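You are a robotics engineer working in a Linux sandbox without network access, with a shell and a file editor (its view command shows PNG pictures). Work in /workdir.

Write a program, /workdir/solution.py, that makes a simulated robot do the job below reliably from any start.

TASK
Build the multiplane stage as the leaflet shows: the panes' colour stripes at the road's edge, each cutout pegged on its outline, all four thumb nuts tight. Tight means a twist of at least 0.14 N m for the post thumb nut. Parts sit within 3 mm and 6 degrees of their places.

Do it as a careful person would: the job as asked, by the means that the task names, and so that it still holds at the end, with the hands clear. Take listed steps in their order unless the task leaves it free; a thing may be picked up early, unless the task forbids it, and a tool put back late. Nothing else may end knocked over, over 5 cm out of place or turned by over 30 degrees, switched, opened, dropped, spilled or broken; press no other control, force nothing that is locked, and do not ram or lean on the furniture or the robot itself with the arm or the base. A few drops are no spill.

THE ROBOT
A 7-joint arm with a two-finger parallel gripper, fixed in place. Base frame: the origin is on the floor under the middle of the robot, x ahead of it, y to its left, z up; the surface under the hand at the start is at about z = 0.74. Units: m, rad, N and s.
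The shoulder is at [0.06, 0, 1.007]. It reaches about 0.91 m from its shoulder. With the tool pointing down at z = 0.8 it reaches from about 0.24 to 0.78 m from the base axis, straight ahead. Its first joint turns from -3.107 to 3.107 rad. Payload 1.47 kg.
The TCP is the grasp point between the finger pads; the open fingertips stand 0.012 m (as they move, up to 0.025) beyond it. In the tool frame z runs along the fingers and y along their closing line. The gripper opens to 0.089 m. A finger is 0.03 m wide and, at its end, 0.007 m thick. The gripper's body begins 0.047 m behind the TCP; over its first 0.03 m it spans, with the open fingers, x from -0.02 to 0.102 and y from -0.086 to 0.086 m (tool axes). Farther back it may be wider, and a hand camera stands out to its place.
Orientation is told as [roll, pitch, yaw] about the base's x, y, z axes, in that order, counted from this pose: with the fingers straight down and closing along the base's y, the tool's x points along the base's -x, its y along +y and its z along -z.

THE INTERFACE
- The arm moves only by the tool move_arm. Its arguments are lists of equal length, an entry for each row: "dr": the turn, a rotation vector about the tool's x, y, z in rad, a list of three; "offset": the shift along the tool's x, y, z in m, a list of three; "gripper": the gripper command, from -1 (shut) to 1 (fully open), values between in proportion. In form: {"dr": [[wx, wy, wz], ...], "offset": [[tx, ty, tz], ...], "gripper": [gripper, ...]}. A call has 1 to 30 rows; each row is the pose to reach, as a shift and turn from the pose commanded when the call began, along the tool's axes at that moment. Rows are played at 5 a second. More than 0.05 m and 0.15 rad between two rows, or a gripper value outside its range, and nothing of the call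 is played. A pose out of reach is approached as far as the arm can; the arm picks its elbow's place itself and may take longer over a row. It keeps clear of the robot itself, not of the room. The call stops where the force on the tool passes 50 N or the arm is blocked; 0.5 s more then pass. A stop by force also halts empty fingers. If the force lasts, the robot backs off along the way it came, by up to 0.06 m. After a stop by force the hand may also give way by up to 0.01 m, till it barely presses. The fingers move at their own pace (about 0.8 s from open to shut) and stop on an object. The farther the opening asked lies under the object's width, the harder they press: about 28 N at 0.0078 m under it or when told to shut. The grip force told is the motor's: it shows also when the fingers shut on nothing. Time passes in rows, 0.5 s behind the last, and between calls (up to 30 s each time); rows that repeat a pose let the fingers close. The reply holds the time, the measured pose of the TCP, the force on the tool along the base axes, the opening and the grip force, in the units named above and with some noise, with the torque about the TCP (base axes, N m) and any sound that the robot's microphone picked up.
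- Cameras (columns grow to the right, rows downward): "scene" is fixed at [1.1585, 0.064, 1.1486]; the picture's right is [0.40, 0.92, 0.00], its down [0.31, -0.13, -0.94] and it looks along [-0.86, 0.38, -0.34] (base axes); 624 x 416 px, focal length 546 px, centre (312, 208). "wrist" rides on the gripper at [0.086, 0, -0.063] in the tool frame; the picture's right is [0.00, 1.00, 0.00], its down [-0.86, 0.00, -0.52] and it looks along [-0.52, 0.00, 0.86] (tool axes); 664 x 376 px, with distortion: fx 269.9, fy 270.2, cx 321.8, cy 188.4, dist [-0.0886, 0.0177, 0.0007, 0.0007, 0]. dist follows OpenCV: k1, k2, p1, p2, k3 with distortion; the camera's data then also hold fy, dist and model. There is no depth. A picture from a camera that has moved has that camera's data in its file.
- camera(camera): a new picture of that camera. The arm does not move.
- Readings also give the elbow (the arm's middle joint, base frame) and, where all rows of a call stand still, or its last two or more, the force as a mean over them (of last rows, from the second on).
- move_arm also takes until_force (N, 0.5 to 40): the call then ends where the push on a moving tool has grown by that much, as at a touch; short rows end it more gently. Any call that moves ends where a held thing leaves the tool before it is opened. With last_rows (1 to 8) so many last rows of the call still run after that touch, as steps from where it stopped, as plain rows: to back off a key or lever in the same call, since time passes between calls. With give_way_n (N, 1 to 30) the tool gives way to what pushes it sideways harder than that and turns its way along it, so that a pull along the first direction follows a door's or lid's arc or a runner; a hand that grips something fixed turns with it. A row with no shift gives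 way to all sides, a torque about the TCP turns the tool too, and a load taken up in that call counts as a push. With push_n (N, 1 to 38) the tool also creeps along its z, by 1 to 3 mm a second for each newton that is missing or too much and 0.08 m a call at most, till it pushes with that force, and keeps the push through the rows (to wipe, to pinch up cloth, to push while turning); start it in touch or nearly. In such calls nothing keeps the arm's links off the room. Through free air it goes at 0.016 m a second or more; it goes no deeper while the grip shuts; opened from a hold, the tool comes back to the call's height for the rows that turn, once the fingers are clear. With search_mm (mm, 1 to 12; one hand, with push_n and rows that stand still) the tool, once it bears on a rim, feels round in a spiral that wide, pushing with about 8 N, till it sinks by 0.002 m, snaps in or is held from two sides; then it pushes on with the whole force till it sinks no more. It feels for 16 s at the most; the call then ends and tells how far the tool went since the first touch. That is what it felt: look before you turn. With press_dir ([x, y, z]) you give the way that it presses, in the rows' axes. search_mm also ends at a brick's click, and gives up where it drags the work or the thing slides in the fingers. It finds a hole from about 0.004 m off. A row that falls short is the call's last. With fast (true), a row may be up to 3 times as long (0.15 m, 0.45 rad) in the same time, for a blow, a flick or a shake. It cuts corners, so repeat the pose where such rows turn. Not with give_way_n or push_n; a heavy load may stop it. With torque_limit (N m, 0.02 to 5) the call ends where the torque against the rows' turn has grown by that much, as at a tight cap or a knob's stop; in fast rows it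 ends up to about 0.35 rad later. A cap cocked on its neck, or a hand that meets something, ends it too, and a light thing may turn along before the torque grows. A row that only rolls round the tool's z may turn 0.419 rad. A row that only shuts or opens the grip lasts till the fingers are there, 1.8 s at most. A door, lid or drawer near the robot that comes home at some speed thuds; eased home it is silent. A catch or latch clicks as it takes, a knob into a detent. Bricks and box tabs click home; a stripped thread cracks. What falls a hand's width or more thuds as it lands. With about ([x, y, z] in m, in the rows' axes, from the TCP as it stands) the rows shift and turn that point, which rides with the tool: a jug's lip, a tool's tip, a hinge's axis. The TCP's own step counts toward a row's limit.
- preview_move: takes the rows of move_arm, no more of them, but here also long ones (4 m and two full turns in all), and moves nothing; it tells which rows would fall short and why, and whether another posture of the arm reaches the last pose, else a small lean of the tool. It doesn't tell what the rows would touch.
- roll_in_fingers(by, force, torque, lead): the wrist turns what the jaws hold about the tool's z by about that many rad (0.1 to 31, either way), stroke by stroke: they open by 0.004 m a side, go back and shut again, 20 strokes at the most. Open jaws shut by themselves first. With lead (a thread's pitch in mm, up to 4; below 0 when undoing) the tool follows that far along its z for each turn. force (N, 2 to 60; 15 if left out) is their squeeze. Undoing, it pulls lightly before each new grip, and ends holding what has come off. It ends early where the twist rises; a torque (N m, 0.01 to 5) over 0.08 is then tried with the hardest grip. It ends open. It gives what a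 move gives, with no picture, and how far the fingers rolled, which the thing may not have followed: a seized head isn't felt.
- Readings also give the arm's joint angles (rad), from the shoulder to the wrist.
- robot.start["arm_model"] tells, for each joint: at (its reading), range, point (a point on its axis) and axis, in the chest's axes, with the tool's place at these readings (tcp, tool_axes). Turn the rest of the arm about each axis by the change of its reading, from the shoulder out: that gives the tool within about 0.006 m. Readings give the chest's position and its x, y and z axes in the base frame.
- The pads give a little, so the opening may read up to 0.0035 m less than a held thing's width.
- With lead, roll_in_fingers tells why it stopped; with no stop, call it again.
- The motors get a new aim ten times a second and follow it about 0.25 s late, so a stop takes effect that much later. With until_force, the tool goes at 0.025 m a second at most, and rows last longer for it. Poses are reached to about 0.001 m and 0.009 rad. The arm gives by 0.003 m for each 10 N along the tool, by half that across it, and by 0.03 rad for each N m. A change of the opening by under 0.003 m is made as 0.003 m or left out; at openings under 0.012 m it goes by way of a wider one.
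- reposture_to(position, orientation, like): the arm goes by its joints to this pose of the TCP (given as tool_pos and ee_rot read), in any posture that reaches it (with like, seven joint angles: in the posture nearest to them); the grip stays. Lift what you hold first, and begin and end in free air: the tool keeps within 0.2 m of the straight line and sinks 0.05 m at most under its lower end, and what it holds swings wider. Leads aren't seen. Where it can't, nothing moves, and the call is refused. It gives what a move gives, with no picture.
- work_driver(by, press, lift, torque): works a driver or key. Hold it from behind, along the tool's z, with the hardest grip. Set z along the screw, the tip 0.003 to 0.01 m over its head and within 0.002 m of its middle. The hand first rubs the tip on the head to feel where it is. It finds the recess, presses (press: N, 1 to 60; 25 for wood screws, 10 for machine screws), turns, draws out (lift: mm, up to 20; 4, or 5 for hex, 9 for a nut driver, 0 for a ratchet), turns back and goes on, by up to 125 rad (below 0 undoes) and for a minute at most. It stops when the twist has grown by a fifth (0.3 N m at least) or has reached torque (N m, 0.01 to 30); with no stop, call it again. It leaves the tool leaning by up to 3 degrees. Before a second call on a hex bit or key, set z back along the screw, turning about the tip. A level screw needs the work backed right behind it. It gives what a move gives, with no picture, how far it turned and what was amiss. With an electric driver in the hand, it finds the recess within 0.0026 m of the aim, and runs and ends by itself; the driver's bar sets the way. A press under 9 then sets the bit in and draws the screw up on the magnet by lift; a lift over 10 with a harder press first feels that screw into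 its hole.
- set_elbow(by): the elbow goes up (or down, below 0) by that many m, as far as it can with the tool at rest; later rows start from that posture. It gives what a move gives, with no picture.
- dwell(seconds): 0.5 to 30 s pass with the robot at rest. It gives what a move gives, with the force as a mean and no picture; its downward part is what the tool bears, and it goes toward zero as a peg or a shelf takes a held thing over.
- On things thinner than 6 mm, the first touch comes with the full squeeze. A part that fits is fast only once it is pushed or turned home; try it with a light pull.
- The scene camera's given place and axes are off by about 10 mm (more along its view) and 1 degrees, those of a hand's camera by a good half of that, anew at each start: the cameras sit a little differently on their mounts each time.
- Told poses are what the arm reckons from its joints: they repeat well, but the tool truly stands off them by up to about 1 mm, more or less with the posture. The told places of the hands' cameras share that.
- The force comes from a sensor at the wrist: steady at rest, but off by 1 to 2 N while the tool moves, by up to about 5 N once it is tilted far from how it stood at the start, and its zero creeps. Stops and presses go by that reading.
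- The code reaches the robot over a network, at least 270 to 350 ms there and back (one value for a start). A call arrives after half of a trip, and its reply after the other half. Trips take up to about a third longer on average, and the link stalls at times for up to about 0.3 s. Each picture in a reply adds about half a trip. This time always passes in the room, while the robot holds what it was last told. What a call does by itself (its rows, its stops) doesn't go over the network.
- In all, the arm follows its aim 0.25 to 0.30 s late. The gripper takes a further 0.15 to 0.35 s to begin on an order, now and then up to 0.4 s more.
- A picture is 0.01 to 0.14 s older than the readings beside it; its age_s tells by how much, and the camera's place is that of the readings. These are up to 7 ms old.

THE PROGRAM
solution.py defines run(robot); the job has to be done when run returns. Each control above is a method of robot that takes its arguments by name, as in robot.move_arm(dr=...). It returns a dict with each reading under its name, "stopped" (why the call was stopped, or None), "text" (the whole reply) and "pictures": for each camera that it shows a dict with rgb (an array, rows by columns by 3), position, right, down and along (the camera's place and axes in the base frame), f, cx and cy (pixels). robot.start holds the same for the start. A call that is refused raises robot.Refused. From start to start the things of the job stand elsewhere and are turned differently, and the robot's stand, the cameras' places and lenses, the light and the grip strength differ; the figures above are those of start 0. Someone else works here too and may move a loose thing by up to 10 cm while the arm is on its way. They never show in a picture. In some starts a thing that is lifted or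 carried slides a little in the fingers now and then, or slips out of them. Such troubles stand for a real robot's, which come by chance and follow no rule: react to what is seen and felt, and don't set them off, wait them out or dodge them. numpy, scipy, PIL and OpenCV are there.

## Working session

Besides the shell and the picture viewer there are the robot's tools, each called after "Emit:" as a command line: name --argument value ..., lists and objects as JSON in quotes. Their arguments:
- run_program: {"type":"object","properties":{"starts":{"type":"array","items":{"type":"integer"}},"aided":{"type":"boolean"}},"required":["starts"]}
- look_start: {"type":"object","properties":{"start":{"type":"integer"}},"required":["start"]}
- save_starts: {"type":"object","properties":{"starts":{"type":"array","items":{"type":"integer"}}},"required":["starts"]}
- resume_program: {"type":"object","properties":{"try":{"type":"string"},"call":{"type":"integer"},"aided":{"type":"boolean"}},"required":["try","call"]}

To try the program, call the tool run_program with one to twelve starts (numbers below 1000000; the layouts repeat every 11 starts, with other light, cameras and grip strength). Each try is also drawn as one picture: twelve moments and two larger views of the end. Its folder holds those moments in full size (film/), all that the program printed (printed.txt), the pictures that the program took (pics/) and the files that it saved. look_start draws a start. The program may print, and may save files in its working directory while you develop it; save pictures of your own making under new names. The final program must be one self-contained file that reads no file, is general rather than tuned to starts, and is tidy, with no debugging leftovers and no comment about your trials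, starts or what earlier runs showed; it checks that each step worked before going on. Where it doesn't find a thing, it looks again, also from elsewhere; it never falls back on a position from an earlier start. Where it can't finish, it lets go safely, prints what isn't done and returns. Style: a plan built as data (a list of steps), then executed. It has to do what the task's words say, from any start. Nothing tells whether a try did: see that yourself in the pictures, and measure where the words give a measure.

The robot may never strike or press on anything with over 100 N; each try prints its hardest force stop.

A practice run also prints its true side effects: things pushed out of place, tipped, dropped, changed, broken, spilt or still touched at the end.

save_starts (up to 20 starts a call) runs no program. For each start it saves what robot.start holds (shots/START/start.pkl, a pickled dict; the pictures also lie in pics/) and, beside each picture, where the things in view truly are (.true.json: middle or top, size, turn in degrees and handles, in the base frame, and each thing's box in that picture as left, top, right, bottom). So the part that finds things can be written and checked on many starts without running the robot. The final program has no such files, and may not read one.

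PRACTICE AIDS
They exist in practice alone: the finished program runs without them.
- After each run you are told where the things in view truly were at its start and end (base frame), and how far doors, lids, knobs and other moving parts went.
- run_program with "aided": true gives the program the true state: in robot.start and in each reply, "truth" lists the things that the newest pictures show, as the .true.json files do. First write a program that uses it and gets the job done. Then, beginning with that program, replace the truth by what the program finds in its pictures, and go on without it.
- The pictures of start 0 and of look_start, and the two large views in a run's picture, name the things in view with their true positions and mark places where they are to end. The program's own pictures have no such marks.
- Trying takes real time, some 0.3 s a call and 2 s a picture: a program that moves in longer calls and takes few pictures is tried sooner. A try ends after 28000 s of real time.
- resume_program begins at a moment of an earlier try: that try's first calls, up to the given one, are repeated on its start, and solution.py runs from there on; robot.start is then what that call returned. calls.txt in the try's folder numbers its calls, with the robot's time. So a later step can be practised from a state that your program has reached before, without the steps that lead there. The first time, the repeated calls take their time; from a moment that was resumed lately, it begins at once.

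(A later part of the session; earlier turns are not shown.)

```bash
cd /workdir; cat src/22_plan.py src/50_grips.py src/40_world.py
```

```text
# ---------------------------------------------------------------- the plan (mm)
# Each step names a part and the place of its upper face on the stage, in the leaflet's order.

Step = namedtuple("Step", "part x y z")
PLAN = [
    Step("tall riser", POST_X, 0, 30),
    Step("tall riser", -POST_X, 0, 30),
    Step("blue pane", 0, 0, 33),
    Step("sun", *OUTLINES["blue"]["sun"], 41),
    Step("cloud", *OUTLINES["blue"]["cloud"], 41),
    Step("medium riser", POST_X, 0, 57),
    Step("medium riser", -POST_X, 0, 57),
    Step("green pane", 0, 0, 60),
    Step("tree", *OUTLINES["green"]["tree"], 68),
    Step("house", *OUTLINES["green"]["house"], 68),
    Step("low riser", POST_X, 0, 78),
    Step("low riser", -POST_X, 0, 78),
    Step("purple pane", 0, 0, 81),
    Step("ramp", *OUTLINES["purple"]["ramp"], 89),
    Step("cat", *OUTLINES["purple"]["cat"], 89),
    Step("thumb nut", -POST_X, -POST_Y, 94),
    Step("thumb nut", POST_X, POST_Y, 94),
    Step("thumb nut", -POST_X, POST_Y, 94),
    Step("thumb nut", POST_X, -POST_Y, 94),
]


def seat_of(step):
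    return flat(step.x * MM, step.y * MM, step.z * MM)


def entry_of(step):
    """How far over its seat a part meets the posts or the pane."""
    shape = SHAPES[step.part]
    return PEG_LENGTH * MM if shape.kind == "cutout" else (POST_HEIGHT - step.z) * MM + shape.height


# ---------------------------------------------------------------- choosing grips

RELEASE_GAP, STANDOFF, DEEPEST_DROP, NEIGHBOURHOOD = 7 * MM, 0.04, 7 * MM, 0.05
EASY, UNTURNED, UNDER_WAY, DISC_TIP, STEEPEST = 5.0, 20.0, 0.1, 21 * DEG, 66.5 * DEG
Way = namedtuple("Way", "grasp flip lean depth gap shift skew roll level", defaults=[0, 0, False])


class Grip:
    """A way to take a part that lies face up at T. `tool` is the tool's pose for it, `opening` that
    of the fingers on their way in, and `holds` are the poses that the part may then have in the
    tool: skewed fingers turn it into line as they shut."""

    way_in = lift = UP

    def __init__(self, way, T):
        grasp, lean, roll = way.grasp, way.lean, way.roll
        self.way, self.width = way, grasp.width
        self.opening = grasp.width / np.cos(way.skew) + 0.034 * abs(np.tan(way.skew)) + way.depth * abs(np.sin(roll)) + way.gap
        from_corner = min(FINGER_WIDTH / 2, 0.3 * way.depth / max(abs(np.sin(lean)), 1e-6))
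        contact = np.array([np.sign(lean) * (from_corner - FINGER_WIDTH / 2) + way.shift, 0, tip_reach(grasp.width)])
        sunk = (way.depth - (from_corner + np.sign(lean) * way.shift) * abs(np.sin(lean))
                - (grasp.width / 2 + 7 * MM) * abs(np.sin(roll)))
        frame = flat(*(apply(T, grasp.point) - apply(flat(0, 0, 0, yaw_of(T)), grasp.point)), yaw_of(T)) if way.level else T
        yaw = grasp.angle + (way.flip - 0.5) * np.pi
        self.tool, *aligned = (frame @ pose(grasp.point - sunk * UP - axes @ contact, axes) for axes in (
            tool_axes(yaw + way.skew, lean, roll), tool_axes(yaw, lean, roll), tool_axes(yaw, lean)))
        self.holds = [inv(tool) @ T for tool in aligned[:2 if roll else 1]]

    def lying(self, part, hold):
        """How the part is to be set down on the plane z = 0. A cutout stays tipped as it is, and a
        disc is tipped so that it falls over its pegs and shows their line."""
        shape = part.shape
        if shape.hides_pegs:
            line = 0 if part.pegs_known else np.arctan2(hold[1, 1], hold[1, 0])
            return shape.lying(slanted([DISC_TIP / DEG], [line / DEG - 90])[0])
        return shape.lying(-part.T[2, :3] if shape.kind == "cutout" else -UP)


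class TurningGrip(Grip):
    """A way to take a part by a handle, however it lies, so as to set it down nearer to face up."""

    def __init__(self, way, T):
        handle = way.grasp
        closing = T[:3, :3] @ handle.axis * (1 - 2 * way.flip)
        axes = tool_axes(np.arctan2(-closing[0], closing[1]), way.lean, np.arcsin(closing[2]))
        self.way, self.width, self.opening = way, handle.width, handle.width + way.gap
        self.tool = pose(apply(T, handle.point) - axes @ (way.shift, 0, tip_reach(handle.width) - way.depth), axes)
        self.holds = [inv(self.tool) @ T]

    def best_rest(self, shape, T, hold):
        """The cheapest (cost, direction that points down, drop) with which to let go of what was taken from T."""
        costs, downs = map(np.array, zip(*shape.rests, (UNTURNED, -T[2, :3])))
        in_tool = downs @ hold[:3, :3].T
        hand = (hand_boxes(self.width + RELEASE_GAP) * in_tool[:, None, None]).max(2).sum(2).max(1)
        drops = np.maximum(hand + 1.7 * MM - (in_tool @ apply(hold, shape.hull).T).max(1), 0)
        leans = np.arccos(np.clip(in_tool[:, 2], -1, 1))
        costs = costs + drops / (2.5 * MM) + (leans / (50 * DEG)) ** 2 + 50 * ((drops > DEEPEST_DROP) | (leans > STEEPEST))
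        return costs.min(), downs[costs.argmin()], drops[costs.argmin()]

    def lying(self, part, hold):
        _, down, drop = self.best_rest(part.shape, part.T, hold)
        return raised(part.shape.lying(down), drop)


def grip_for(way, T):
    return (TurningGrip if isinstance(way.grasp, Handle) else Grip)(way, T)


@cache
def ways_to_grip(shape, fetching):
    """The ways to grip a shape that lies face up, as (cost, way). A part that is only fetched to a
    better place may be taken more steeply and askew."""
    leans = {"riser": [0, 10, 20, 30], "pane": [0, 10, 20], "cutout": [0, 10, 20, 30, 40], "nut": [0, 2, 4, 6, 8, 11]}[shape.kind]
    depths = {1.0: 0, 0.68: 3.0 if shape.kind == "pane" else 1.5}
    shifts, skews, rolls, levels = [0], [0], [0], [False]
    if fetching:
        leans = [0, 10, 20, 30, 40, 47, 54, 60]
        if shape.kind == "nut":
            depths, shifts = {1.4: 0, 1.0: 0.3}, [0, 8, -8]
        elif shape.kind == "pane":
            skews = [0, 10, -10, 20, -20]
        elif shape.kind == "riser":
            depths, skews, rolls = {1.2: 0, 1.0: 0.5}, [0, 15, -15, 30, -30, 45, -45], [0, 10, -10, 20, -20]
        else:
            depths, levels = {2.0: 0.5, 1.6: 0.5, 1.3: 0.5, 1.0: 0, 0.72: 1.5}, [False, True]
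    ways = []
    for grasp, flip, lean, depth, gap, shift, skew, roll, level in itertools.product(
            shape.grasps, (0, 1), leans + [-lean for lean in leans[1:5]], depths, (12, 7), shifts, skews, rolls, levels):
        cost = (grasp.cost / (3 if fetching else 1) + abs(lean) / 12 + (lean / 40) ** 2 + 0.2 * (lean < 0) + depths[depth]
                + 0.1 * (gap < 12) + abs(shift) / 8 + abs(skew) * shape.radius / 0.9 + abs(roll) / 3 + level * (1 + 3 * (depth < 1.2)))
        ways.append((cost, Way(grasp, flip, lean * DEG, grasp.depth * depth, gap * MM, shift * MM, skew * DEG, roll * DEG, level)))
    return ways


def ways_to_turn(shape, T):
    """The ways to grip a shape at T by its handles, as (cost, way). Steep fingers touch it with a corner of their pads."""
    ways = []
    for handle in shape.handles:
        slope = abs(T[2, :3] @ handle.axis)
        for flip, lean, depth, shift in itertools.product((0, 1), (0, 15, 30, 40, 50, 58, 65, -15, -28, -37), (14, 9, 5, 3, 1.5),
                                                          (0, 6, -6, 10, -10, 12.5, -12.5)) if slope < 0.67 else []:
            grip = TurningGrip(Way(handle, flip, lean * DEG, depth * MM, 12 * MM, shift * MM), T)
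            if lowest(grip.tool, finger_boxes(grip.width)) > TABLE_Z:
                cost = handle.cost + 2 * slope + (lean / 50) ** 2 + 4.5 / depth + (shift / 11) ** 2 + grip.best_rest(shape, T, grip.holds[0])[0]
                ways += [(cost, grip.way), (cost + 0.1, grip.way._replace(gap=7 * MM))] * int(cost < 50)
    return ways


class Site:
    """The surroundings of a place, with what it costs to work there. Plans keep the whole of
    their margins; work under way may use up most of them."""

    def __init__(self, world, part, T, margin=1.0):
        self.world, self.part, self.shape, self.T, self.margin, self.known = world, part, part.shape, T, margin, {}

    @cached_property
    def others(self):
        return self.world.obstacles(self.T[:3, 3], self.part)

    @cached_property
    def everything(self):
        return np.vstack([self.others, apply(self.T, self.shape.body)])

    @cached_property
    def overhead(self):
        return self.others[self.others[:, 2] > apply(self.T, self.shape.hull)[:, 2].max() + 8 * MM]

    def gap(self, poses, opening, points):
        return hand_gap(poses, opening, points, 1.2 * MM * self.margin)

    def crowding(self, gap):
        return np.inf if gap < LEAST_ROOM * self.margin else 4 * (1 - gap / ROOM) ** 2 + (1 - gap / ROOM)

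    def strain(self, tool):
        """The cost of a tool pose near the end of the arm's range, or near the leaflet."""
        spare, twist = wrist_pose(tool)
        if spare < 3 * MM * self.margin or abs(twist) > 2.85 - 0.3 * self.margin or -tool[2, 2] < np.cos(STEEPEST) - 0.1 * (1 - self.margin):
            return np.inf
        swing = 2.5 * np.clip(wrist_swing(tool) - 1.2, 0, 1) if spare > 0.06 else 0
        return max(0, 1 - spare / 0.015) + max(0, abs(twist) - 2.0) + 0.05 * abs(twist) + swing + 200 * self.world.intrusion(tool)

    def taking(self, grip):
        """The cost of taking the part with a grip; also settles its way in and the direction of its lift."""
        tool, back = grip.tool, -grip.tool[:3, 2]

        def entering(direction):
            return self.crowding(self.gap([nudged(tool, by * direction) for by in (0, 0.01, 0.025, STANDOFF)], grip.opening, self.everything))

        def lifting(direction):
            shifts = [6 * MM * UP + by * direction for by in (0, 0.015, 0.03, 0.05, 0.08)]
            return self.crowding(min(
                self.gap([tool] + [nudged(tool, shift) for shift in shifts], grip.width, self.others),
                self.gap([nudged(tool, STANDOFF * grip.way_in + by * direction) for by in (0.02, 0.045)], grip.opening, self.others),
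                *(gap_to(nudged(self.T, shift), self.shape.bounds, self.overhead) for shift in shifts)))

        cost = self.strain(tool)
        if cost == np.inf or self.crowding(self.gap([tool], grip.opening, self.everything)) == np.inf:
            return np.inf
        extra, _, grip.way_in = min((entering(way) + 0.3 * k, k, way) for k, way in enumerate((back, upward(tool))))
        more, _, grip.lift = min((lifting(way), k, way) for k, way in enumerate((UP, back)))
        return cost + extra + more

    def lowering(self, tool, width, entry):
        """The cost of lowering the tool to a pose from over the entry height, and of opening it there."""
        key = (np.round(tool, 3) + 0.0).tobytes()
            cost = self.strain(tool) + self.strain(raised(tool, entry + 5 * MM))
            if cost < np.inf:
                way_down = [raised(tool, by) for by in (0, 0.008, 0.02, 0.035, 0.055)]
                cost += self.crowding(min(self.gap(way_down, width + RELEASE_GAP, self.others), self.gap([tool], width, self.others)))
            self.known[key] = cost

    def seating(self, hold, width, entry):
        """The cheapest (cost, yaw) at which the part, held at `hold`, goes into its seat here."""
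        folds = self.shape.folds or 24
        return min((self.lowering(self.T @ flat(0, 0, 0, yaw) @ inv(hold), width, entry), yaw)
                   for yaw in 2 * np.pi * np.arange(folds) / folds)


def choose_grip(world, part, step=None, T=None, limit=np.inf, seat=None):
    """The cheapest (cost, grip) that takes a part from T to its seat for the step; without a step,
    one that only fetches or turns it."""
    site, best = Site(world, part, part.T if T is None else T), (limit, None)
    seat = seat or step and Site(world, part, world.stage @ seat_of(step))
    ways = ways_to_grip(part.shape, step is None) if tilt_of(site.T) < FALLEN else []
    if step is None and tilt_of(site.T) > 0.45:
        ways = ways + ways_to_turn(part.shape, site.T)
    if step and part.shape.kind == "nut":
        needed = max(0, 4 * MM - wrist_pose(raised(seat.T, 0.032) @ pose(turn=FINGERS_DOWN))[0]) / HAND_LENGTH
        ways = [(cost, way) for cost, way in ways if abs(way.lean) < needed + 2 * DEG * bool(needed) + 1e-6]
    for cost, way in sorted(ways, key=lambda way: way[0]):
        if cost >= best[0]:
            break
        cost += sum(0.7 + 2.5 * (failed.flip == way.flip and abs(failed.lean - way.lean) < 0.2) for place, failed in world.failures
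                    if failed.grasp is way.grasp and np.linalg.norm(place - site.T[:3, 3]) < 0.02)
        grip = grip_for(way, site.T)
        cost += site.taking(grip)
        if step and cost < best[0]:
            cost += seat.seating(grip.holds[0], grip.width, entry_of(step))[0]
        if cost < best[0]:
            best = cost, grip
    return best


def resting_places(world, part, lying):
    """Poses at which a part could be set down for a new grip: a pane on the tips of the posts,
    beside its holes, and other parts on the open mat, with more room if they may fall over."""
    shape = part.shape
    if shape.kind == "pane":
        return [world.stage @ flat(x, 0, POST_HEIGHT * MM + shape.height, yaw) for yaw in (0, np.pi) for x in (-0.012, 0.012)]
    lying, unsteady = nudged(lying, -shape.middle(lying) * (1, 1, 0)), tilt_of(part.T) > FALLEN
    things = [world.ground[world.ground[:, 2] > MAT_Z + MM], apply(world.stage, SHAPES["base"].body)]
    things += [world.ground[world.ground[:, 2] < MAT_Z - MM]] * int(unsteady) + [other.points for other in world.besides(part)]
    things, places = cKDTree(np.vstack(things)[:, :2]), []
    middles = world.mat.data[::11]
    for other in world.loose:
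        if other.needs_room and other is not part:
            middles = middles[cKDTree(other.points[:, :2]).query(middles)[0] > NEIGHBOURHOOD + shape.radius]
    for middle in middles[things.query(middles)[0] > 17 * MM]:
        for turn in np.arange(0, 360 / (shape.folds or 360) if abs(lying[2, 2]) > 0.99 else 360, 45) * DEG:
            T = flat(*middle, MAT_Z, yaw_of(world.stage) + turn) @ lying
            footprint = apply(T, shape.body[::7])
            room = things.query(footprint[:, :2])[0].min()
            if room > 7 * MM and world.on_mat(footprint).all():
                places.append((np.linalg.norm(middle - world.stage[:2, 3]) - 12 * min(room, 0.045 if unsteady else 0.025), T))
    return [T for _, T in sorted(places, key=lambda place: place[0])]


def landed(shape, T):
    """About how a part comes to lie that is let go at T."""
    if (0.6 if shape.kind == "cutout" else 0.1) < tilt_of(T) < 1.25:
        return flat(*shape.middle(T)[:2], MAT_Z + shape.height, yaw_of(T))
    return resting(shape, T)


def choose_rest(world, part, grip, hold, step, later):
    """Where to set down a part that is held at `hold`, so that in the world `later` it can be taken
    to its seat or, failing that, be turned further."""
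    seat, best, passed = Site(later, part, later.stage @ seat_of(step)), (np.inf, None), []
    for T in resting_places(world, part, grip.lying(part, hold)):
        if any(np.linalg.norm(T[:3, 3] - other[:3, 3]) < 0.025 and np.abs(T - other).max() < 0.3 for other in passed):
            continue
        cost, yaw = Site(world, part, T).seating(hold, grip.width, 0)
        if cost < EASY:
            passed.append(T)
            T = T @ flat(0, 0, 0, yaw)
            then = landed(part.shape, T)
            if tilt_of(then) < FALLEN:
                cost, patience = cost + choose_grip(later, part, step, then, min(best[0], 2 * EASY), seat)[0], 6
            else:
                cost, patience = cost + choose_grip(world, part, None, then, UNTURNED)[0], 0.25
            best = min(best, (cost, T), key=lambda place: place[0])
            if best[0] < 1 + len(passed) / patience or len(passed) > 60:
                break
    return best[1]


# ---------------------------------------------------------------- what stands where

STAGE_Z = MAT_Z + PLATE_THICKNESS * MM
BLOCK_HEIGHT = 8 * MM
LEAFLET_FOOT, LEAFLET_LEAN = 0.115, 62 * DEG
ROOM, LEAST_ROOM = 6 * MM, 1.5 * MM


class Part:
    """A part of the kit. `seat` is its place on the stage once it is built in."""

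    def __init__(self, shape, T, seat=None):
        self.shape, self.T, self.seat = shape, T, seat
        self.pegs_known, self.needs_room = not shape.hides_pegs, False

    @property
    def points(self):
        return apply(self.T, self.shape.body)


class World:
    """The stage, the parts and the ground, as they were last seen; where which grips have failed, and
    where a close look has lately shown that a part is not."""

    def __init__(self, stage):
        self.stage, self.parts, self.failures, self.refuted = stage, [], [], deque(maxlen=9)
        self.ground, self.mat = np.zeros((0, 3)), None

    @property
    def built(self):
        return [part for part in self.parts if part.seat is not None]

    @property
    def loose(self):
        return [part for part in self.parts if part.seat is None]

    @property
    def missing(self):
        return Counter(SHAPES[step.part] for step in PLAN) - Counter(part.shape for part in self.parts)

    @property
    def clear_height(self):
        """The height at which the hand and its load pass over everything."""
        return max([STAGE_Z + POST_HEIGHT * MM] + [apply(part.T, part.shape.hull)[:, 2].max() for part in self.loose]) + 0.03

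    def besides(self, part):
        return [other for other in self.parts if other is not part]

    def move_stage(self, stage):
        self.stage = stage
        for part in self.built:
            part.T = stage @ part.seat

    def chart_ground(self, search):
        """Maps the table, the mat, and the wooden blocks on which panes and cutouts wait."""
        chart = search.chart(MAT_Z)
        green = ndimage.binary_opening(chart.layer("mat") > 100, iterations=3)
        labels = ndimage.label(green)[0]
        cells = np.argwhere(green & (np.bincount(labels.ravel())[labels] > 800))[:, ::-1]
        if len(cells) < 5000:
            raise Trouble("the mat was not found")
        outline = np.rint(cv2.boxPoints(cv2.minAreaRect(cells.astype(np.float32)))).astype(np.int32)
        mat = cv2.fillConvexPoly(np.zeros(green.shape, np.uint8), outline, 1) > 0
        xy = chart.points[..., :2]
        solid = [part.points[:, :2] for part in self.parts if part.shape.kind != "pane"]
        covered = cKDTree(np.vstack(solid + [apply(self.stage, SHAPES["base"].body)[:, :2]])).query(xy)[0] < 5 * MM
        wood = search.chart(MAT_Z + BLOCK_HEIGHT).layer("wood") > 80
        blocks = ndimage.binary_opening(wood & ndimage.binary_erosion(mat, iterations=4) & ~covered, np.ones((2, 2)))
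        self.ground = np.dstack([xy, np.where(mat, MAT_Z, TABLE_Z) + blocks * BLOCK_HEIGHT]).reshape(-1, 3)
        self.mat = cKDTree(xy[ndimage.binary_erosion(mat, iterations=2)])

    def on_mat(self, points):
        return self.mat.query(points[:, :2], distance_upper_bound=CELL)[0] < CELL

    def block(self, T, shape):
        """Notes that something stands where the shape would lie at this pose."""
        self.ground = np.vstack([self.ground, apply(raised(T, 0.01), shape.body)])

    def grounds(self, shape, anywhere):
        """The heights of what a loose part is likely to lie on, or may lie on at all."""
        grounds = [MAT_Z + BLOCK_HEIGHT] if shape.kind == "pane" else [MAT_Z + MM, TABLE_Z + MM]
        if anywhere:
            grounds += [MAT_Z + 0.013, MAT_Z + 0.03] + sorted({part.T[2, 3].round(2) for part in self.built})[-3:]
            grounds += [self.stage[2, 3] + POST_HEIGHT * MM] * (shape.kind != "cutout")
        return grounds

    def height_of(self, shape, T):
        """How far a shape at this pose is over the mat or the table."""
        points = apply(T, shape.body)
        return (points[:, 2] - np.where(self.on_mat(points), MAT_Z, TABLE_Z)).min()

    def settled(self, shape, T):
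        """A fitted pose without its noise, and not sunk into the ground."""
        T = resting(shape, T)
        return raised(T, np.clip(-self.height_of(shape, T), 0, 2 * MM))

    def could_lie(self, shape, T, others):
        """Whether a part could lie at this pose among the others: not sunk, not afloat, and not in the leaflet."""
        height, leeway = self.height_of(shape, T), 5 * MM if shape.kind == "cutout" else 2 * shape.radius
        if height < -6 * MM or self.intrusion(T, shape.bounds) > leeway or overlaps(shape, T, others):
            return False
        if height < BLOCK_HEIGHT + 5 * MM:
            return True
        things = np.vstack([apply(self.stage, SHAPES["base"].body)] + [part.points for part in others])
        return gap_to(T, shape.bounds + [[-3 * MM], [3 * MM]], things) < ROOM

    def is_perched(self, part):
        """Whether a part lies on the stage's base or on another part."""
        points = part.points
        under = np.vstack([apply(self.stage, SHAPES["base"].body)] + [other.points for other in self.besides(part)])
        under = under[under[:, 2] < points[:, 2].mean()]
        return np.mean(cKDTree(under[:, :2]).query(points[:, :2])[0] < 2.5 * MM) > 0.1

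    def after(self, steps):
        """The world as it will be when these steps are done."""
        world, names = copy.copy(self), [step.part for step in steps]
        world.parts = self.built + [part for part in self.loose
                                    if names.count(part.shape.name) < sum(other.shape is part.shape for other in self.loose)]
        for step in steps:
            world.parts.append(Part(SHAPES[step.part], self.stage @ seat_of(step), seat_of(step)))
        return world

    def intrusion(self, T, boxes=BODY_BOXES):
        """How far boxes that ride with the pose reach into the room where the leaflet may lean."""
        wall = self.stage @ pose((0, LEAFLET_FOOT, 0), (LEAFLET_LEAN, 0, 0))
        return max(0.0, -lowest(inv(wall) @ T, boxes))

    def obstacles(self, near, without=None):
        """Points on all that stands about a place."""
        points = [self.ground[np.abs(self.ground[:, :2] - near[:2]).max(1) < 0.15],
                  apply(self.stage, SHAPES["base"].body)] + [part.points for part in self.besides(without)]
        points = np.vstack(points)
        return points[np.linalg.norm(points[:, :2] - near[:2], axis=1) < 0.36]


def gap_to(T, boxes, points):
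    """How near boxes that ride with the pose come to the points, up to ROOM."""
    local = apply(inv(T), points[points[:, 2] > lowest(T, boxes) - ROOM])
    local = local[((local > boxes[:, 0].min(0) - ROOM) & (local < boxes[:, 1].max(0) + ROOM)).all(1), None]
    outside = np.maximum(boxes[:, 0] - local, local - boxes[:, 1])
    return np.linalg.norm(np.maximum(outside, 0), axis=2).min(initial=ROOM)


def hand_gap(poses, opening, points, under):
    """How near the hand comes to the points at any of the poses. What stays so far under the fingers doesn't count for them."""
    fingers, gap = finger_boxes(opening), ROOM
    for T in poses:
        gap = min(gap, gap_to(T, fingers, points[points[:, 2] > lowest(T, fingers) - under]), gap_to(T, BODY_BOXES, points))
        if gap == 0:
            break
    return gap
```

```bash
cd /workdir; sed -n 285,335p src/70_build.py; cat dev/devlog.py; cat dev/lg.sh
```

```text
                if twist_reached(reply["stopped"] or "") >= 1.2 * TIGHT:
                    return
            regrip(-SWING)
        arm.set_opening(width + 8 * MM)
        self.lose(nut, "doesn't get tight")

    def check_seat(self, part, seat):
        """Draws the hand away, and counts the part as built in if it is seen in its seat."""
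        world, shape = self.world, part.shape
        self.rise()
        view = self.masked(self.arm.look(), [other for other in world.built if other.seat[2, 3] >= seat[2, 3] - MM])
        fit = sighting(shape, world.stage @ seat, [view], (1.5 * MM, 1.5 * MM, 0.7 * MM, 0.01, 0.01, 0.04), (5, 4, 3, 2, 2))
        log("seated?", shape.name, fit.merit, fit.score, difference(inv(world.stage) @ fit.T, seat) * 1000)
        if fit.merit < DOUBTFUL and fit.score < CLEAR or not is_in_seat(shape, fit.T, world.stage @ seat):
            self.lose(part, "isn't seen in its seat")
        self.build_in(part, fit.T, seat)

    def build_in(self, part, T, seat):
        seen = inv(self.world.stage) @ T
        part.seat = flat(*seen[:2, 3], seat[2, 3], yaw_of(seen))
        self.world.move_stage(self.world.stage)

    def finish(self, part, step):
        """Ends a step whose part was found in its seat: a nut there is never lifted, only tightened."""
        world = self.world
        log("FINISH", step)
        if part.shape.kind != "nut":
            return self.build_in(part, part.T, seat_of(step))
        grip = choose_grip(world, part, step)[1]
        if not grip:
            raise Trouble("the thumb nut on its post can't be reached")
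        self.arm.width = grip.width + 0.012
        self.travel(raised(grip.tool, 0.03))
        self.follow_stage(self.arm.look())
        seat = world.stage @ seat_of(step)
        self.go(nudged(grip.tool, (seat[:3, 3] - part.T[:3, 3]) * (1, 1, 0)), step=0.01)
        self.screw_down(part, seat)
        self.check_seat(part, seat_of(step))

    def bring(self, part, grip, step):
        """Takes a part to its seat and leaves it there; a nut is tightened."""
        arm = self.arm
        self.take(part, grip)
        seat = self.insert(step)
        if part.shape.kind == "nut":
            part.T, self.turned = arm.T @ self.hold, 0.0
            self.held = None
            self.screw_down(part, self.world.stage @ seat)
        else:
            self.let_go()
        self.check_seat(part, seat)


import pickle, time as _time
_B = {}
def _fmt(x):
    if isinstance(x, np.ndarray) and x.shape == (4, 4):
        return "<%.1f %.1f %.1f y%.1f t%.1f>" % (*(x[:3, 3] * 1000), yaw_of(x) / DEG, tilt_of(x) / DEG)
    if isinstance(x, np.ndarray):
        return "[" + " ".join("%.1f" % v for v in x) + "]"
    if isinstance(x, Grip):
        w = x.way
        return 'g%d,%d/%d f%d l%d d%.0f' % (w[0].point[0] * 1000, w[0].point[1] * 1000, w[0].angle / DEG if hasattr(w[0], 'angle') else 999 if w[0].axis[2] else np.arctan2(w[0].axis[1], w[0].axis[0]) / DEG + 1000, w.flip, round(w[2] / DEG), w[3] * 1000) + (' gap7' if w.gap < .01 else '') + ''.join(
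            ' %s%d' % (n, round(v)) for n, v in (('sh', w.shift * 1000), ('sk', w.skew / DEG), ('ro', w.roll / DEG), ('lev', w.level)) if v) + ('' if x.lift is UP else ' axial') + (' vin' if x.way_in @ x.tool[:3, 2] > -0.999 else '')
    if isinstance(x, (float, np.floating)):
        return "%.3g" % x
    if isinstance(x, Step):
        return "%s(%d,%d)" % x[:3]
    return str(x).replace("\n", " | ")
def log(*a):
    b = _B.get("b")
    with open("log.txt", "a") as f:
        print("%4d p%d" % (b.arm.reading["clock"] if b else 0, _B.get("n", 0)), *map(_fmt, a), file=f)
    if a[0] == "TROUBLE":
        if not isinstance(a[1], Trouble):
            import traceback; traceback.print_exception(a[1], limit=-3)
        _B.setdefault("t", []).append(str(a[1])[:60])
def dev_start(b):
    _B.update(b=b, n=1, meta=[])
    look, robot = b.arm.look, b.arm.robot
    class R:
        def __getattr__(s, k): return getattr(robot, k)
        def camera(s, **k):
            r = robot.camera(**k); _B.setdefault("truth", []).append(r.get("truth")); pickle.dump(_B["truth"], open("truth.pkl", "wb")); return r
    b.arm.robot = R()
    def counted():
        v = look(); _B["n"] += 1; w = b.world
        _B["meta"].append(dict(n=_B["n"], clock=b.arm.reading["clock"], eye=b.arm.eye.copy(), gain=b.arm.gain, opening=b.arm.opening, stage=w.stage, held=b.held and b.held.shape.name, hold=b.hold,
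                               parts=[(p.shape.name, p.T, p.seat) for p in w.parts]))
        pickle.dump(_B["meta"], open("meta.pkl", "wb"))
        return v
    b.arm.look = counted
def dev_end(b):
    print("t", round(b.arm.reading["clock"]), "cpu", round(_time.process_time()), "troubles", _B.get("t"))
def state(tag, arm, tips):
    r = arm.reading
    log("  ", tag, "q7", r["joint angles"][6], (apply(arm.T, (0, 0, tip_reach(0.0205))) - tips[:3, 3]) * 1000, "F", np.array(r["ft_force"]), "M", np.array(r["ft_torque"]) * 100, arm.opening * 1000, r["grasp_force"], r["stopped"])
#!/bin/bash
# lg.sh run from to [pattern] : log lines between two clock times
awk -v a=$2 -v b=$3 '$1>=a && $1<=b' /workdir/runs/$1/log.txt | grep -E "${4:-.}" | grep -v " found " | sed -e 's/clock.*ft_force/F/; s/| chest position[^|]*| chest axes[^|]*//' | cut -c1-${W:-150}
```

```bash
cd /workdir/runs; for s in 77 78 79 80 81 82 83 84 85 86 87; do echo "== $s"; grep -n "SCREW\|TROUBLE\|tightened" 021_start$s/log.txt | cut -c1-110 | awk '/SCREW/{f=1} f' | head -14; done
```

```text
== 77
379:1201 p153 SCREW 5.2 -7 180
399:1320 p153    tightened 1.0 q7 -0.829 [0.3 -0.8 -0.3] F [0.3 -0.2 0.3] M [5.0 5.0 -2.0] 31.6 0.1 the twist 
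414:1354 p158 SCREW 7.01 -7 180
434:1475 p158    tightened 1.5 q7 0.716 [0.4 0.3 -0.5] F [0.2 -0.2 0.2] M [6.0 4.0 -3.0] 31.6 0.1 the twist at
448:1503 p163 SCREW 6.08 -7 180
470:1627 p163    tightened 0.8 q7 -0.979 [-1.0 -0.4 0.3] F [0.1 -0.2 0.4] M [5.0 1.0 -2.0] 29.6 0.1 the twist 
477:1649 p166 TROUBLE the thumb nut slipped out of the fingers
495:1740 p180 SCREW 5.85 -2.08 180
517:1867 p180    tightened 0.0 q7 -0.864 [-0.8 1.4 -0.5] F [0.0 -0.1 0.5] M [4.0 1.0 -4.0] 29.6 0.1 the twist 
== 78
417:1444 p183 SCREW 5.78 -7 180
437:1561 p183    tightened 2.1 q7 0.768 [0.1 0.1 -0.3] F [0.7 0.6 0.0] M [-8.0 15.0 -4.0] 31.6 0 the twist at 
453:1591 p188 SCREW 5.46 -7 178
473:1710 p188    tightened 1.1 q7 0.518 [-0.7 -0.3 -0.5] F [0.7 0.3 -0.1] M [-2.0 15.0 -5.0] 31.6 0 the twist 
489:1743 p193 SCREW 5.73 -7 180
511:1866 p193    tightened 0.8 q7 -0.848 [-1.8 0.8 -0.2] F [0.6 0.1 0.0] M [-2.0 13.0 -4.0] 31.6 0.1 the twist
514:1867 p194 TROUBLE the thumb nut can't be gripped where it lies
524:1964 p210 TROUBLE the thumb nut can't be gripped where it lies
531:2028 p220 TROUBLE the thumb nut can't be gripped where it lies
537:2085 p230 TROUBLE the thumb nut can't be gripped where it lies
544:2190 p248 TROUBLE the thumb nut can't be gripped where it lies
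552:2260 p258 TROUBLE the thumb nut can't be gripped where it lies
561:2345 p271 TROUBLE the thumb nut can't be gripped where it lies
578:2543 p301 TROUBLE the thumb nut can't be gripped where it lies
== 79
404:1355 p172 SCREW 6.98 -7 180
408:1368 p172 TROUBLE the thumb nut has left its post
444:1582 p199 SCREW 6.42 -7 180
464:1698 p199    tightened 0.8 q7 -0.798 [0.1 -0.6 -0.2] F [0.8 0.6 1.2] M [-9.0 12.0 -1.0] 30.9 0 the twist a
471:1725 p202 TROUBLE the thumb nut slipped out of the fingers
494:1870 p222 SCREW 6.5 -6.89 174
514:1993 p222    tightened 1.4 q7 1.02 [0.6 -0.5 0.8] F [0.9 0.8 1.5] M [-13.0 14.0 0.0] 32 0.1 the twist at t
528:2021 p227 SCREW 6.11 -7 180
550:2145 p227    tightened 0.6 q7 -0.908 [-0.2 -0.2 -0.1] F [0.8 0.9 1.9] M [-13.0 12.0 0.0] 30.3 0.2 the twis
658:2705 p277 TROUBLE the thumb nut can't be taken to its seat
706:2937 p303 SCREW 6.4 -1.97 180
728:3063 p303    tightened 1.0 q7 -0.398 [-0.1 -0.6 -1.4] F [1.0 1.1 1.9] M [-15.0 15.0 0.0] 31.6 0 the twist 
== 80
350: 940 p127 SCREW 5.61 -7 180
370:1054 p127    tightened 1.4 q7 1.05 [0.3 -0.6 -0.7] F [0.5 -0.1 0.0] M [0.0 8.0 0.0] 30.7 0.1 the twist at 
384:1087 p132 SCREW 7.55 -7 178
404:1203 p132    tightened 2.4 q7 0.309 [0.3 -0.2 -0.5] F [0.3 -0.1 0.2] M [2.0 4.0 0.0] 31.7 0 the twist at t
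424:1251 p138 SCREW 6.73 -7 180
427:1264 p138 TROUBLE the thumb nut has left its post
441:1350 p153 TROUBLE the thumb nut lies otherwise than it seemed
443:1350 p153 TROUBLE the thumb nut can't be gripped where it lies
459:1494 p170 TROUBLE the thumb nut lies otherwise than it seemed
461:1494 p170 TROUBLE the thumb nut can't be gripped where it lies
472:1607 p181 TROUBLE the thumb nut isn't where it was
481:1679 p192 TROUBLE the thumb nut isn't where it was
509:1890 p224 TROUBLE the thumb nut was not gripped as meant
528:1986 p238 SCREW 5.36 -7 180
== 81
434:1366 p172 SCREW 5.43 -7 180
454:1484 p172    tightened 1.5 q7 1.08 [0.3 -0.5 -0.2] F [1.3 -0.5 -0.6] M [6.0 19.0 2.0] 31.7 0 the twist at 
468:1515 p177 SCREW 5.65 -7 180
488:1633 p177    tightened 2.0 q7 0.243 [-0.1 -0.5 0.6] F [1.3 -1.1 -0.4] M [14.0 19.0 1.0] 31.7 0 the twist a
502:1661 p182 SCREW 5.31 -7 180
524:1782 p182    tightened 0.5 q7 -0.833 [0.4 0.7 -0.3] F [1.2 -1.2 -1.0] M [18.0 17.0 2.0] 31.7 0.1 the twist
531:1803 p185 TROUBLE the thumb nut slipped out of the fingers
625:2325 p238 TROUBLE the thumb nut slipped out of the fingers
643:2420 p252 SCREW 6.73 -2.08 180
658:2502 p252 TROUBLE the thumb nut has left its post
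666:2570 p263 SCREW 1.27 -2.17 180
670:2589 p263    tightened 4.0 q7 2.72 [-0.9 -0.5 -0.4] F [1.0 -0.3 -1.5] M [5.0 13.0 4.0] 31.7 0.1 None
672:2600 p263 TROUBLE the thumb nut has left its post
680:2673 p274 SCREW 0.631 -2.18 180
== 82
529:1704 p192 SCREW 6.13 -7 180
549:1830 p192    tightened 4.0 q7 -0.133 [0.1 -0.3 -1.1] F [-0.3 -0.8 -0.8] M [14.0 -4.0 -1.0] 31.2 0.2 None
554:1857 p192    tightened 0.3 q7 -0.675 [-0.2 0.4 0.0] F [-0.1 -1.3 -0.9] M [20.0 0.0 1.0] 31.6 0.1 the twist
570:1888 p197 SCREW 6.52 -7 180
590:2007 p197    tightened 0.9 q7 -0.82 [0.3 -0.9 0.2] F [-0.1 -0.8 -0.9] M [12.0 0.0 1.0] 30.7 0.1 the twist 
606:2046 p202 SCREW 6.28 -7 180
628:2172 p202    tightened 4.0 q7 2.76 [-0.0 0.3 -0.6] F [0.0 -0.4 -0.9] M [7.0 3.0 0.0] 31.6 0.1 None
633:2199 p202    tightened 0.0 q7 -1.02 [-0.7 0.8 0.2] F [-0.1 -0.4 -0.9] M [7.0 0.0 1.0] 29.5 0.1 the twist a
650:2231 p207 SCREW 6.82 -2 180
669:2337 p207 TROUBLE the thumb nut has left its post
682:2460 p224 SCREW -0.375 -2.19 180
686:2473 p224 TROUBLE the thumb nut has left its post
701:2594 p241 SCREW -0.278 -2.18 180
705:2621 p241    tightened 0.9 q7 -0.616 [-0.6 -0.2 -2.0] F [0.1 -1.1 -1.5] M [16.0 4.0 2.0] 31.6 0.1 the twis
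== 83
382:1092 p134 SCREW 5.41 -7 180
402:1223 p134    tightened 3.8 q7 -0.183 [0.3 -0.3 0.0] F [-0.3 -0.4 0.2] M [6.0 -6.0 0.0] 30.7 0 the twist at
423:1260 p140 SCREW 6.14 -7 176
443:1385 p140    tightened 1.0 q7 -0.726 [-0.6 0.5 -0.3] F [-0.3 -0.4 0.3] M [4.0 -5.0 -2.0] 30.7 0 the twist 
459:1418 p145 SCREW 4.68 -7 177
481:1545 p145    tightened 0.9 q7 -0.501 [0.3 -1.5 0.4] F [-1.1 -0.1 0.1] M [3.0 -18.0 -1.0] 30.7 0 the twist 
497:1574 p150 SCREW 5.01 -2.05 180
514:1667 p150 TROUBLE the thumb nut has left its post
529:1781 p167 SCREW 0.267 -2.18 180
534:1810 p167    tightened 4.0 q7 0.176 [-0.2 -0.7 -1.6] F [-0.3 -0.5 -0.1] M [8.0 -6.0 -2.0] 31.7 0.1 None
536:1820 p167 TROUBLE the thumb nut has left its post
550:1945 p184 SCREW -0.535 -2.18 180
554:1967 p184    tightened 0.2 q7 -0.408 [0.6 1.0 -0.4] F [0.0 -0.1 0.4] M [2.0 -2.0 -2.0] 30.7 0 the twist at
== 84
623:2568 p308 SCREW 6.71 -7 180
643:2696 p308    tightened 3.8 q7 -0.094 [-0.4 -0.7 -0.6] F [0.7 0.0 1.0] M [1.0 11.0 -2.0] 30.8 0 the twist a
657:2725 p313 SCREW 6.82 -7 180
677:2836 p313    tightened 4.0 q7 2.83 [-0.3 -0.3 -0.2] F [0.7 -0.1 1.1] M [2.0 11.0 -1.0] 32 0.1 None
681:2870 p313    tightened 4.0 q7 2.83 [-0.4 -0.4 0.4] F [0.7 0.2 1.1] M [-2.0 10.0 -1.0] 31.6 0 None
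685:2898 p313    tightened 0.4 q7 -0.583 [-0.3 -0.7 -0.4] F [0.5 0.1 1.0] M [0.0 9.0 -1.0] 32 0.1 the twist at
699:2927 p318 SCREW 7.39 -7 180
721:3050 p318    tightened 0.2 q7 -0.592 [-0.8 -1.2 0.4] F [0.6 0.1 1.0] M [-1.0 9.0 -2.0] 30.8 0 the twist at
810:3466 p358 SCREW 5.51 -2.03 180
825:3545 p358 TROUBLE the thumb nut has left its post
833:3612 p369 SCREW 1.34 -2.19 180
838:3636 p369 TROUBLE the thumb nut has left its post
846:3705 p380 SCREW 0.622 -2.18 180
850:3733 p380    tightened 4.0 q7 -0.026 [-0.6 0.1 -2.4] F [0.9 0.6 0.9] M [-7.0 11.0 -2.0] 32 0 None
== 85
369:1044 p134 SCREW 4.65 -7 180
389:1157 p134    tightened 0.3 q7 -0.353 [-0.4 0.3 -0.1] F [0.0 0.3 0.0] M [-2.0 1.0 -1.0] 31.6 0 the twist at
403:1185 p139 SCREW 7.57 -7 180
423:1298 p139    tightened 4.0 q7 2.82 [-0.4 0.4 -0.1] F [0.1 0.4 0.4] M [-7.0 4.0 -1.0] 30.4 0 None
428:1325 p139    tightened 0.0 q7 -0.845 [0.6 0.3 -0.4] F [-0.1 0.3 0.2] M [-4.0 1.0 -1.0] 31.2 0 the twist at
442:1355 p144 SCREW 5.39 -7 180
462:1472 p144    tightened 0.2 q7 -0.712 [-0.2 0.3 0.3] F [-0.2 0.4 0.3] M [-5.0 -1.0 -1.0] 30.8 0 the twist a
477:1503 p149 SCREW 5.64 -2.04 180
494:1598 p149 TROUBLE the thumb nut has left its post
502:1658 p160 SCREW -0.048 -2.18 180
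506:1670 p160 TROUBLE the thumb nut has left its post
514:1734 p171 SCREW -0.0885 -2.19 180
518:1761 p171    tightened 3.0 q7 1.21 [-0.1 -0.5 -1.7] F [0.0 0.4 0.5] M [-5.0 3.0 -2.0] 29.6 0.1 the twist a
== 86
407:1187 p143 SCREW 5.69 -7 180
427:1310 p143    tightened 2.5 q7 0.892 [-0.0 -0.0 -0.4] F [-0.6 0.9 0.2] M [-11.0 -10.0 -1.0] 30.7 0.1 the tw
434:1337 p146 TROUBLE the thumb nut slipped out of the fingers
454:1481 p165 TROUBLE the thumb nut slipped out of the fingers
494:1709 p192 SCREW 5.62 -7 178
512:1832 p192    tightened 4.0 q7 -0.122 [0.8 -0.6 -0.3] F [-1.6 0.5 0.0] M [-4.0 -26.0 -1.0] 31.2 0.1 None
517:1860 p192    tightened 0.6 q7 -0.414 [1.0 -0.5 0.2] F [-1.7 0.5 0.0] M [-4.0 -26.0 -2.0] 31.7 0.1 the twis
585:2122 p219 SCREW 5.35 -7 180
590:2148 p219 TROUBLE the thumb nut has left its post
640:2420 p253 SCREW 5.3 -7 180
662:2546 p253    tightened 0.2 q7 -0.621 [0.1 0.4 -0.6] F [-1.0 1.4 0.4] M [-19.0 -15.0 0.0] 30.7 0.1 the twis
703:2665 p267 TROUBLE the stage isn't where it was
708:2675 p267 TROUBLE stopped in row 5: the force on the tool passed its limit at 52 N (the readings are from 
711:2684 p267 TROUBLE stopped in row 5: the force on the tool passed its limit at 62 N (the readings are from 
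== 87
389:1189 p154 SCREW 5.98 -7 180
409:1308 p154    tightened 2.4 q7 0.588 [-0.0 -0.3 -0.9] F [0.2 0.7 0.8] M [-10.0 6.0 1.0] 31.5 0.1 the twist 
415:1317 p156 TROUBLE the thumb nut isn't where it was
453:1580 p193 SCREW 6.02 -7 180
456:1594 p193 TROUBLE the thumb nut has left its post
516:1872 p231 SCREW 4.18 -7 179
520:1886 p231 TROUBLE the thumb nut has left its post
529:1952 p242 SCREW 5.34 -7 180
547:2062 p242    tightened 3.3 q7 1.39 [-1.1 -0.1 -0.6] F [0.3 0.0 0.4] M [-2.0 7.0 0.0] 30.9 0.1 the twist at
553:2077 p244 TROUBLE the thumb nut lies otherwise than it seemed
561:2098 p246 TROUBLE the thumb nut was not gripped as meant
571:2198 p262 TROUBLE the thumb nut can't be gripped where it lies
645:2624 p313 SCREW 5.96 -7 178
667:2744 p313    tightened 0.8 q7 -0.454 [-0.2 -1.0 0.1] F [0.7 -0.5 0.8] M [6.0 11.0 2.0] 32.1 0.1 the twist 
```

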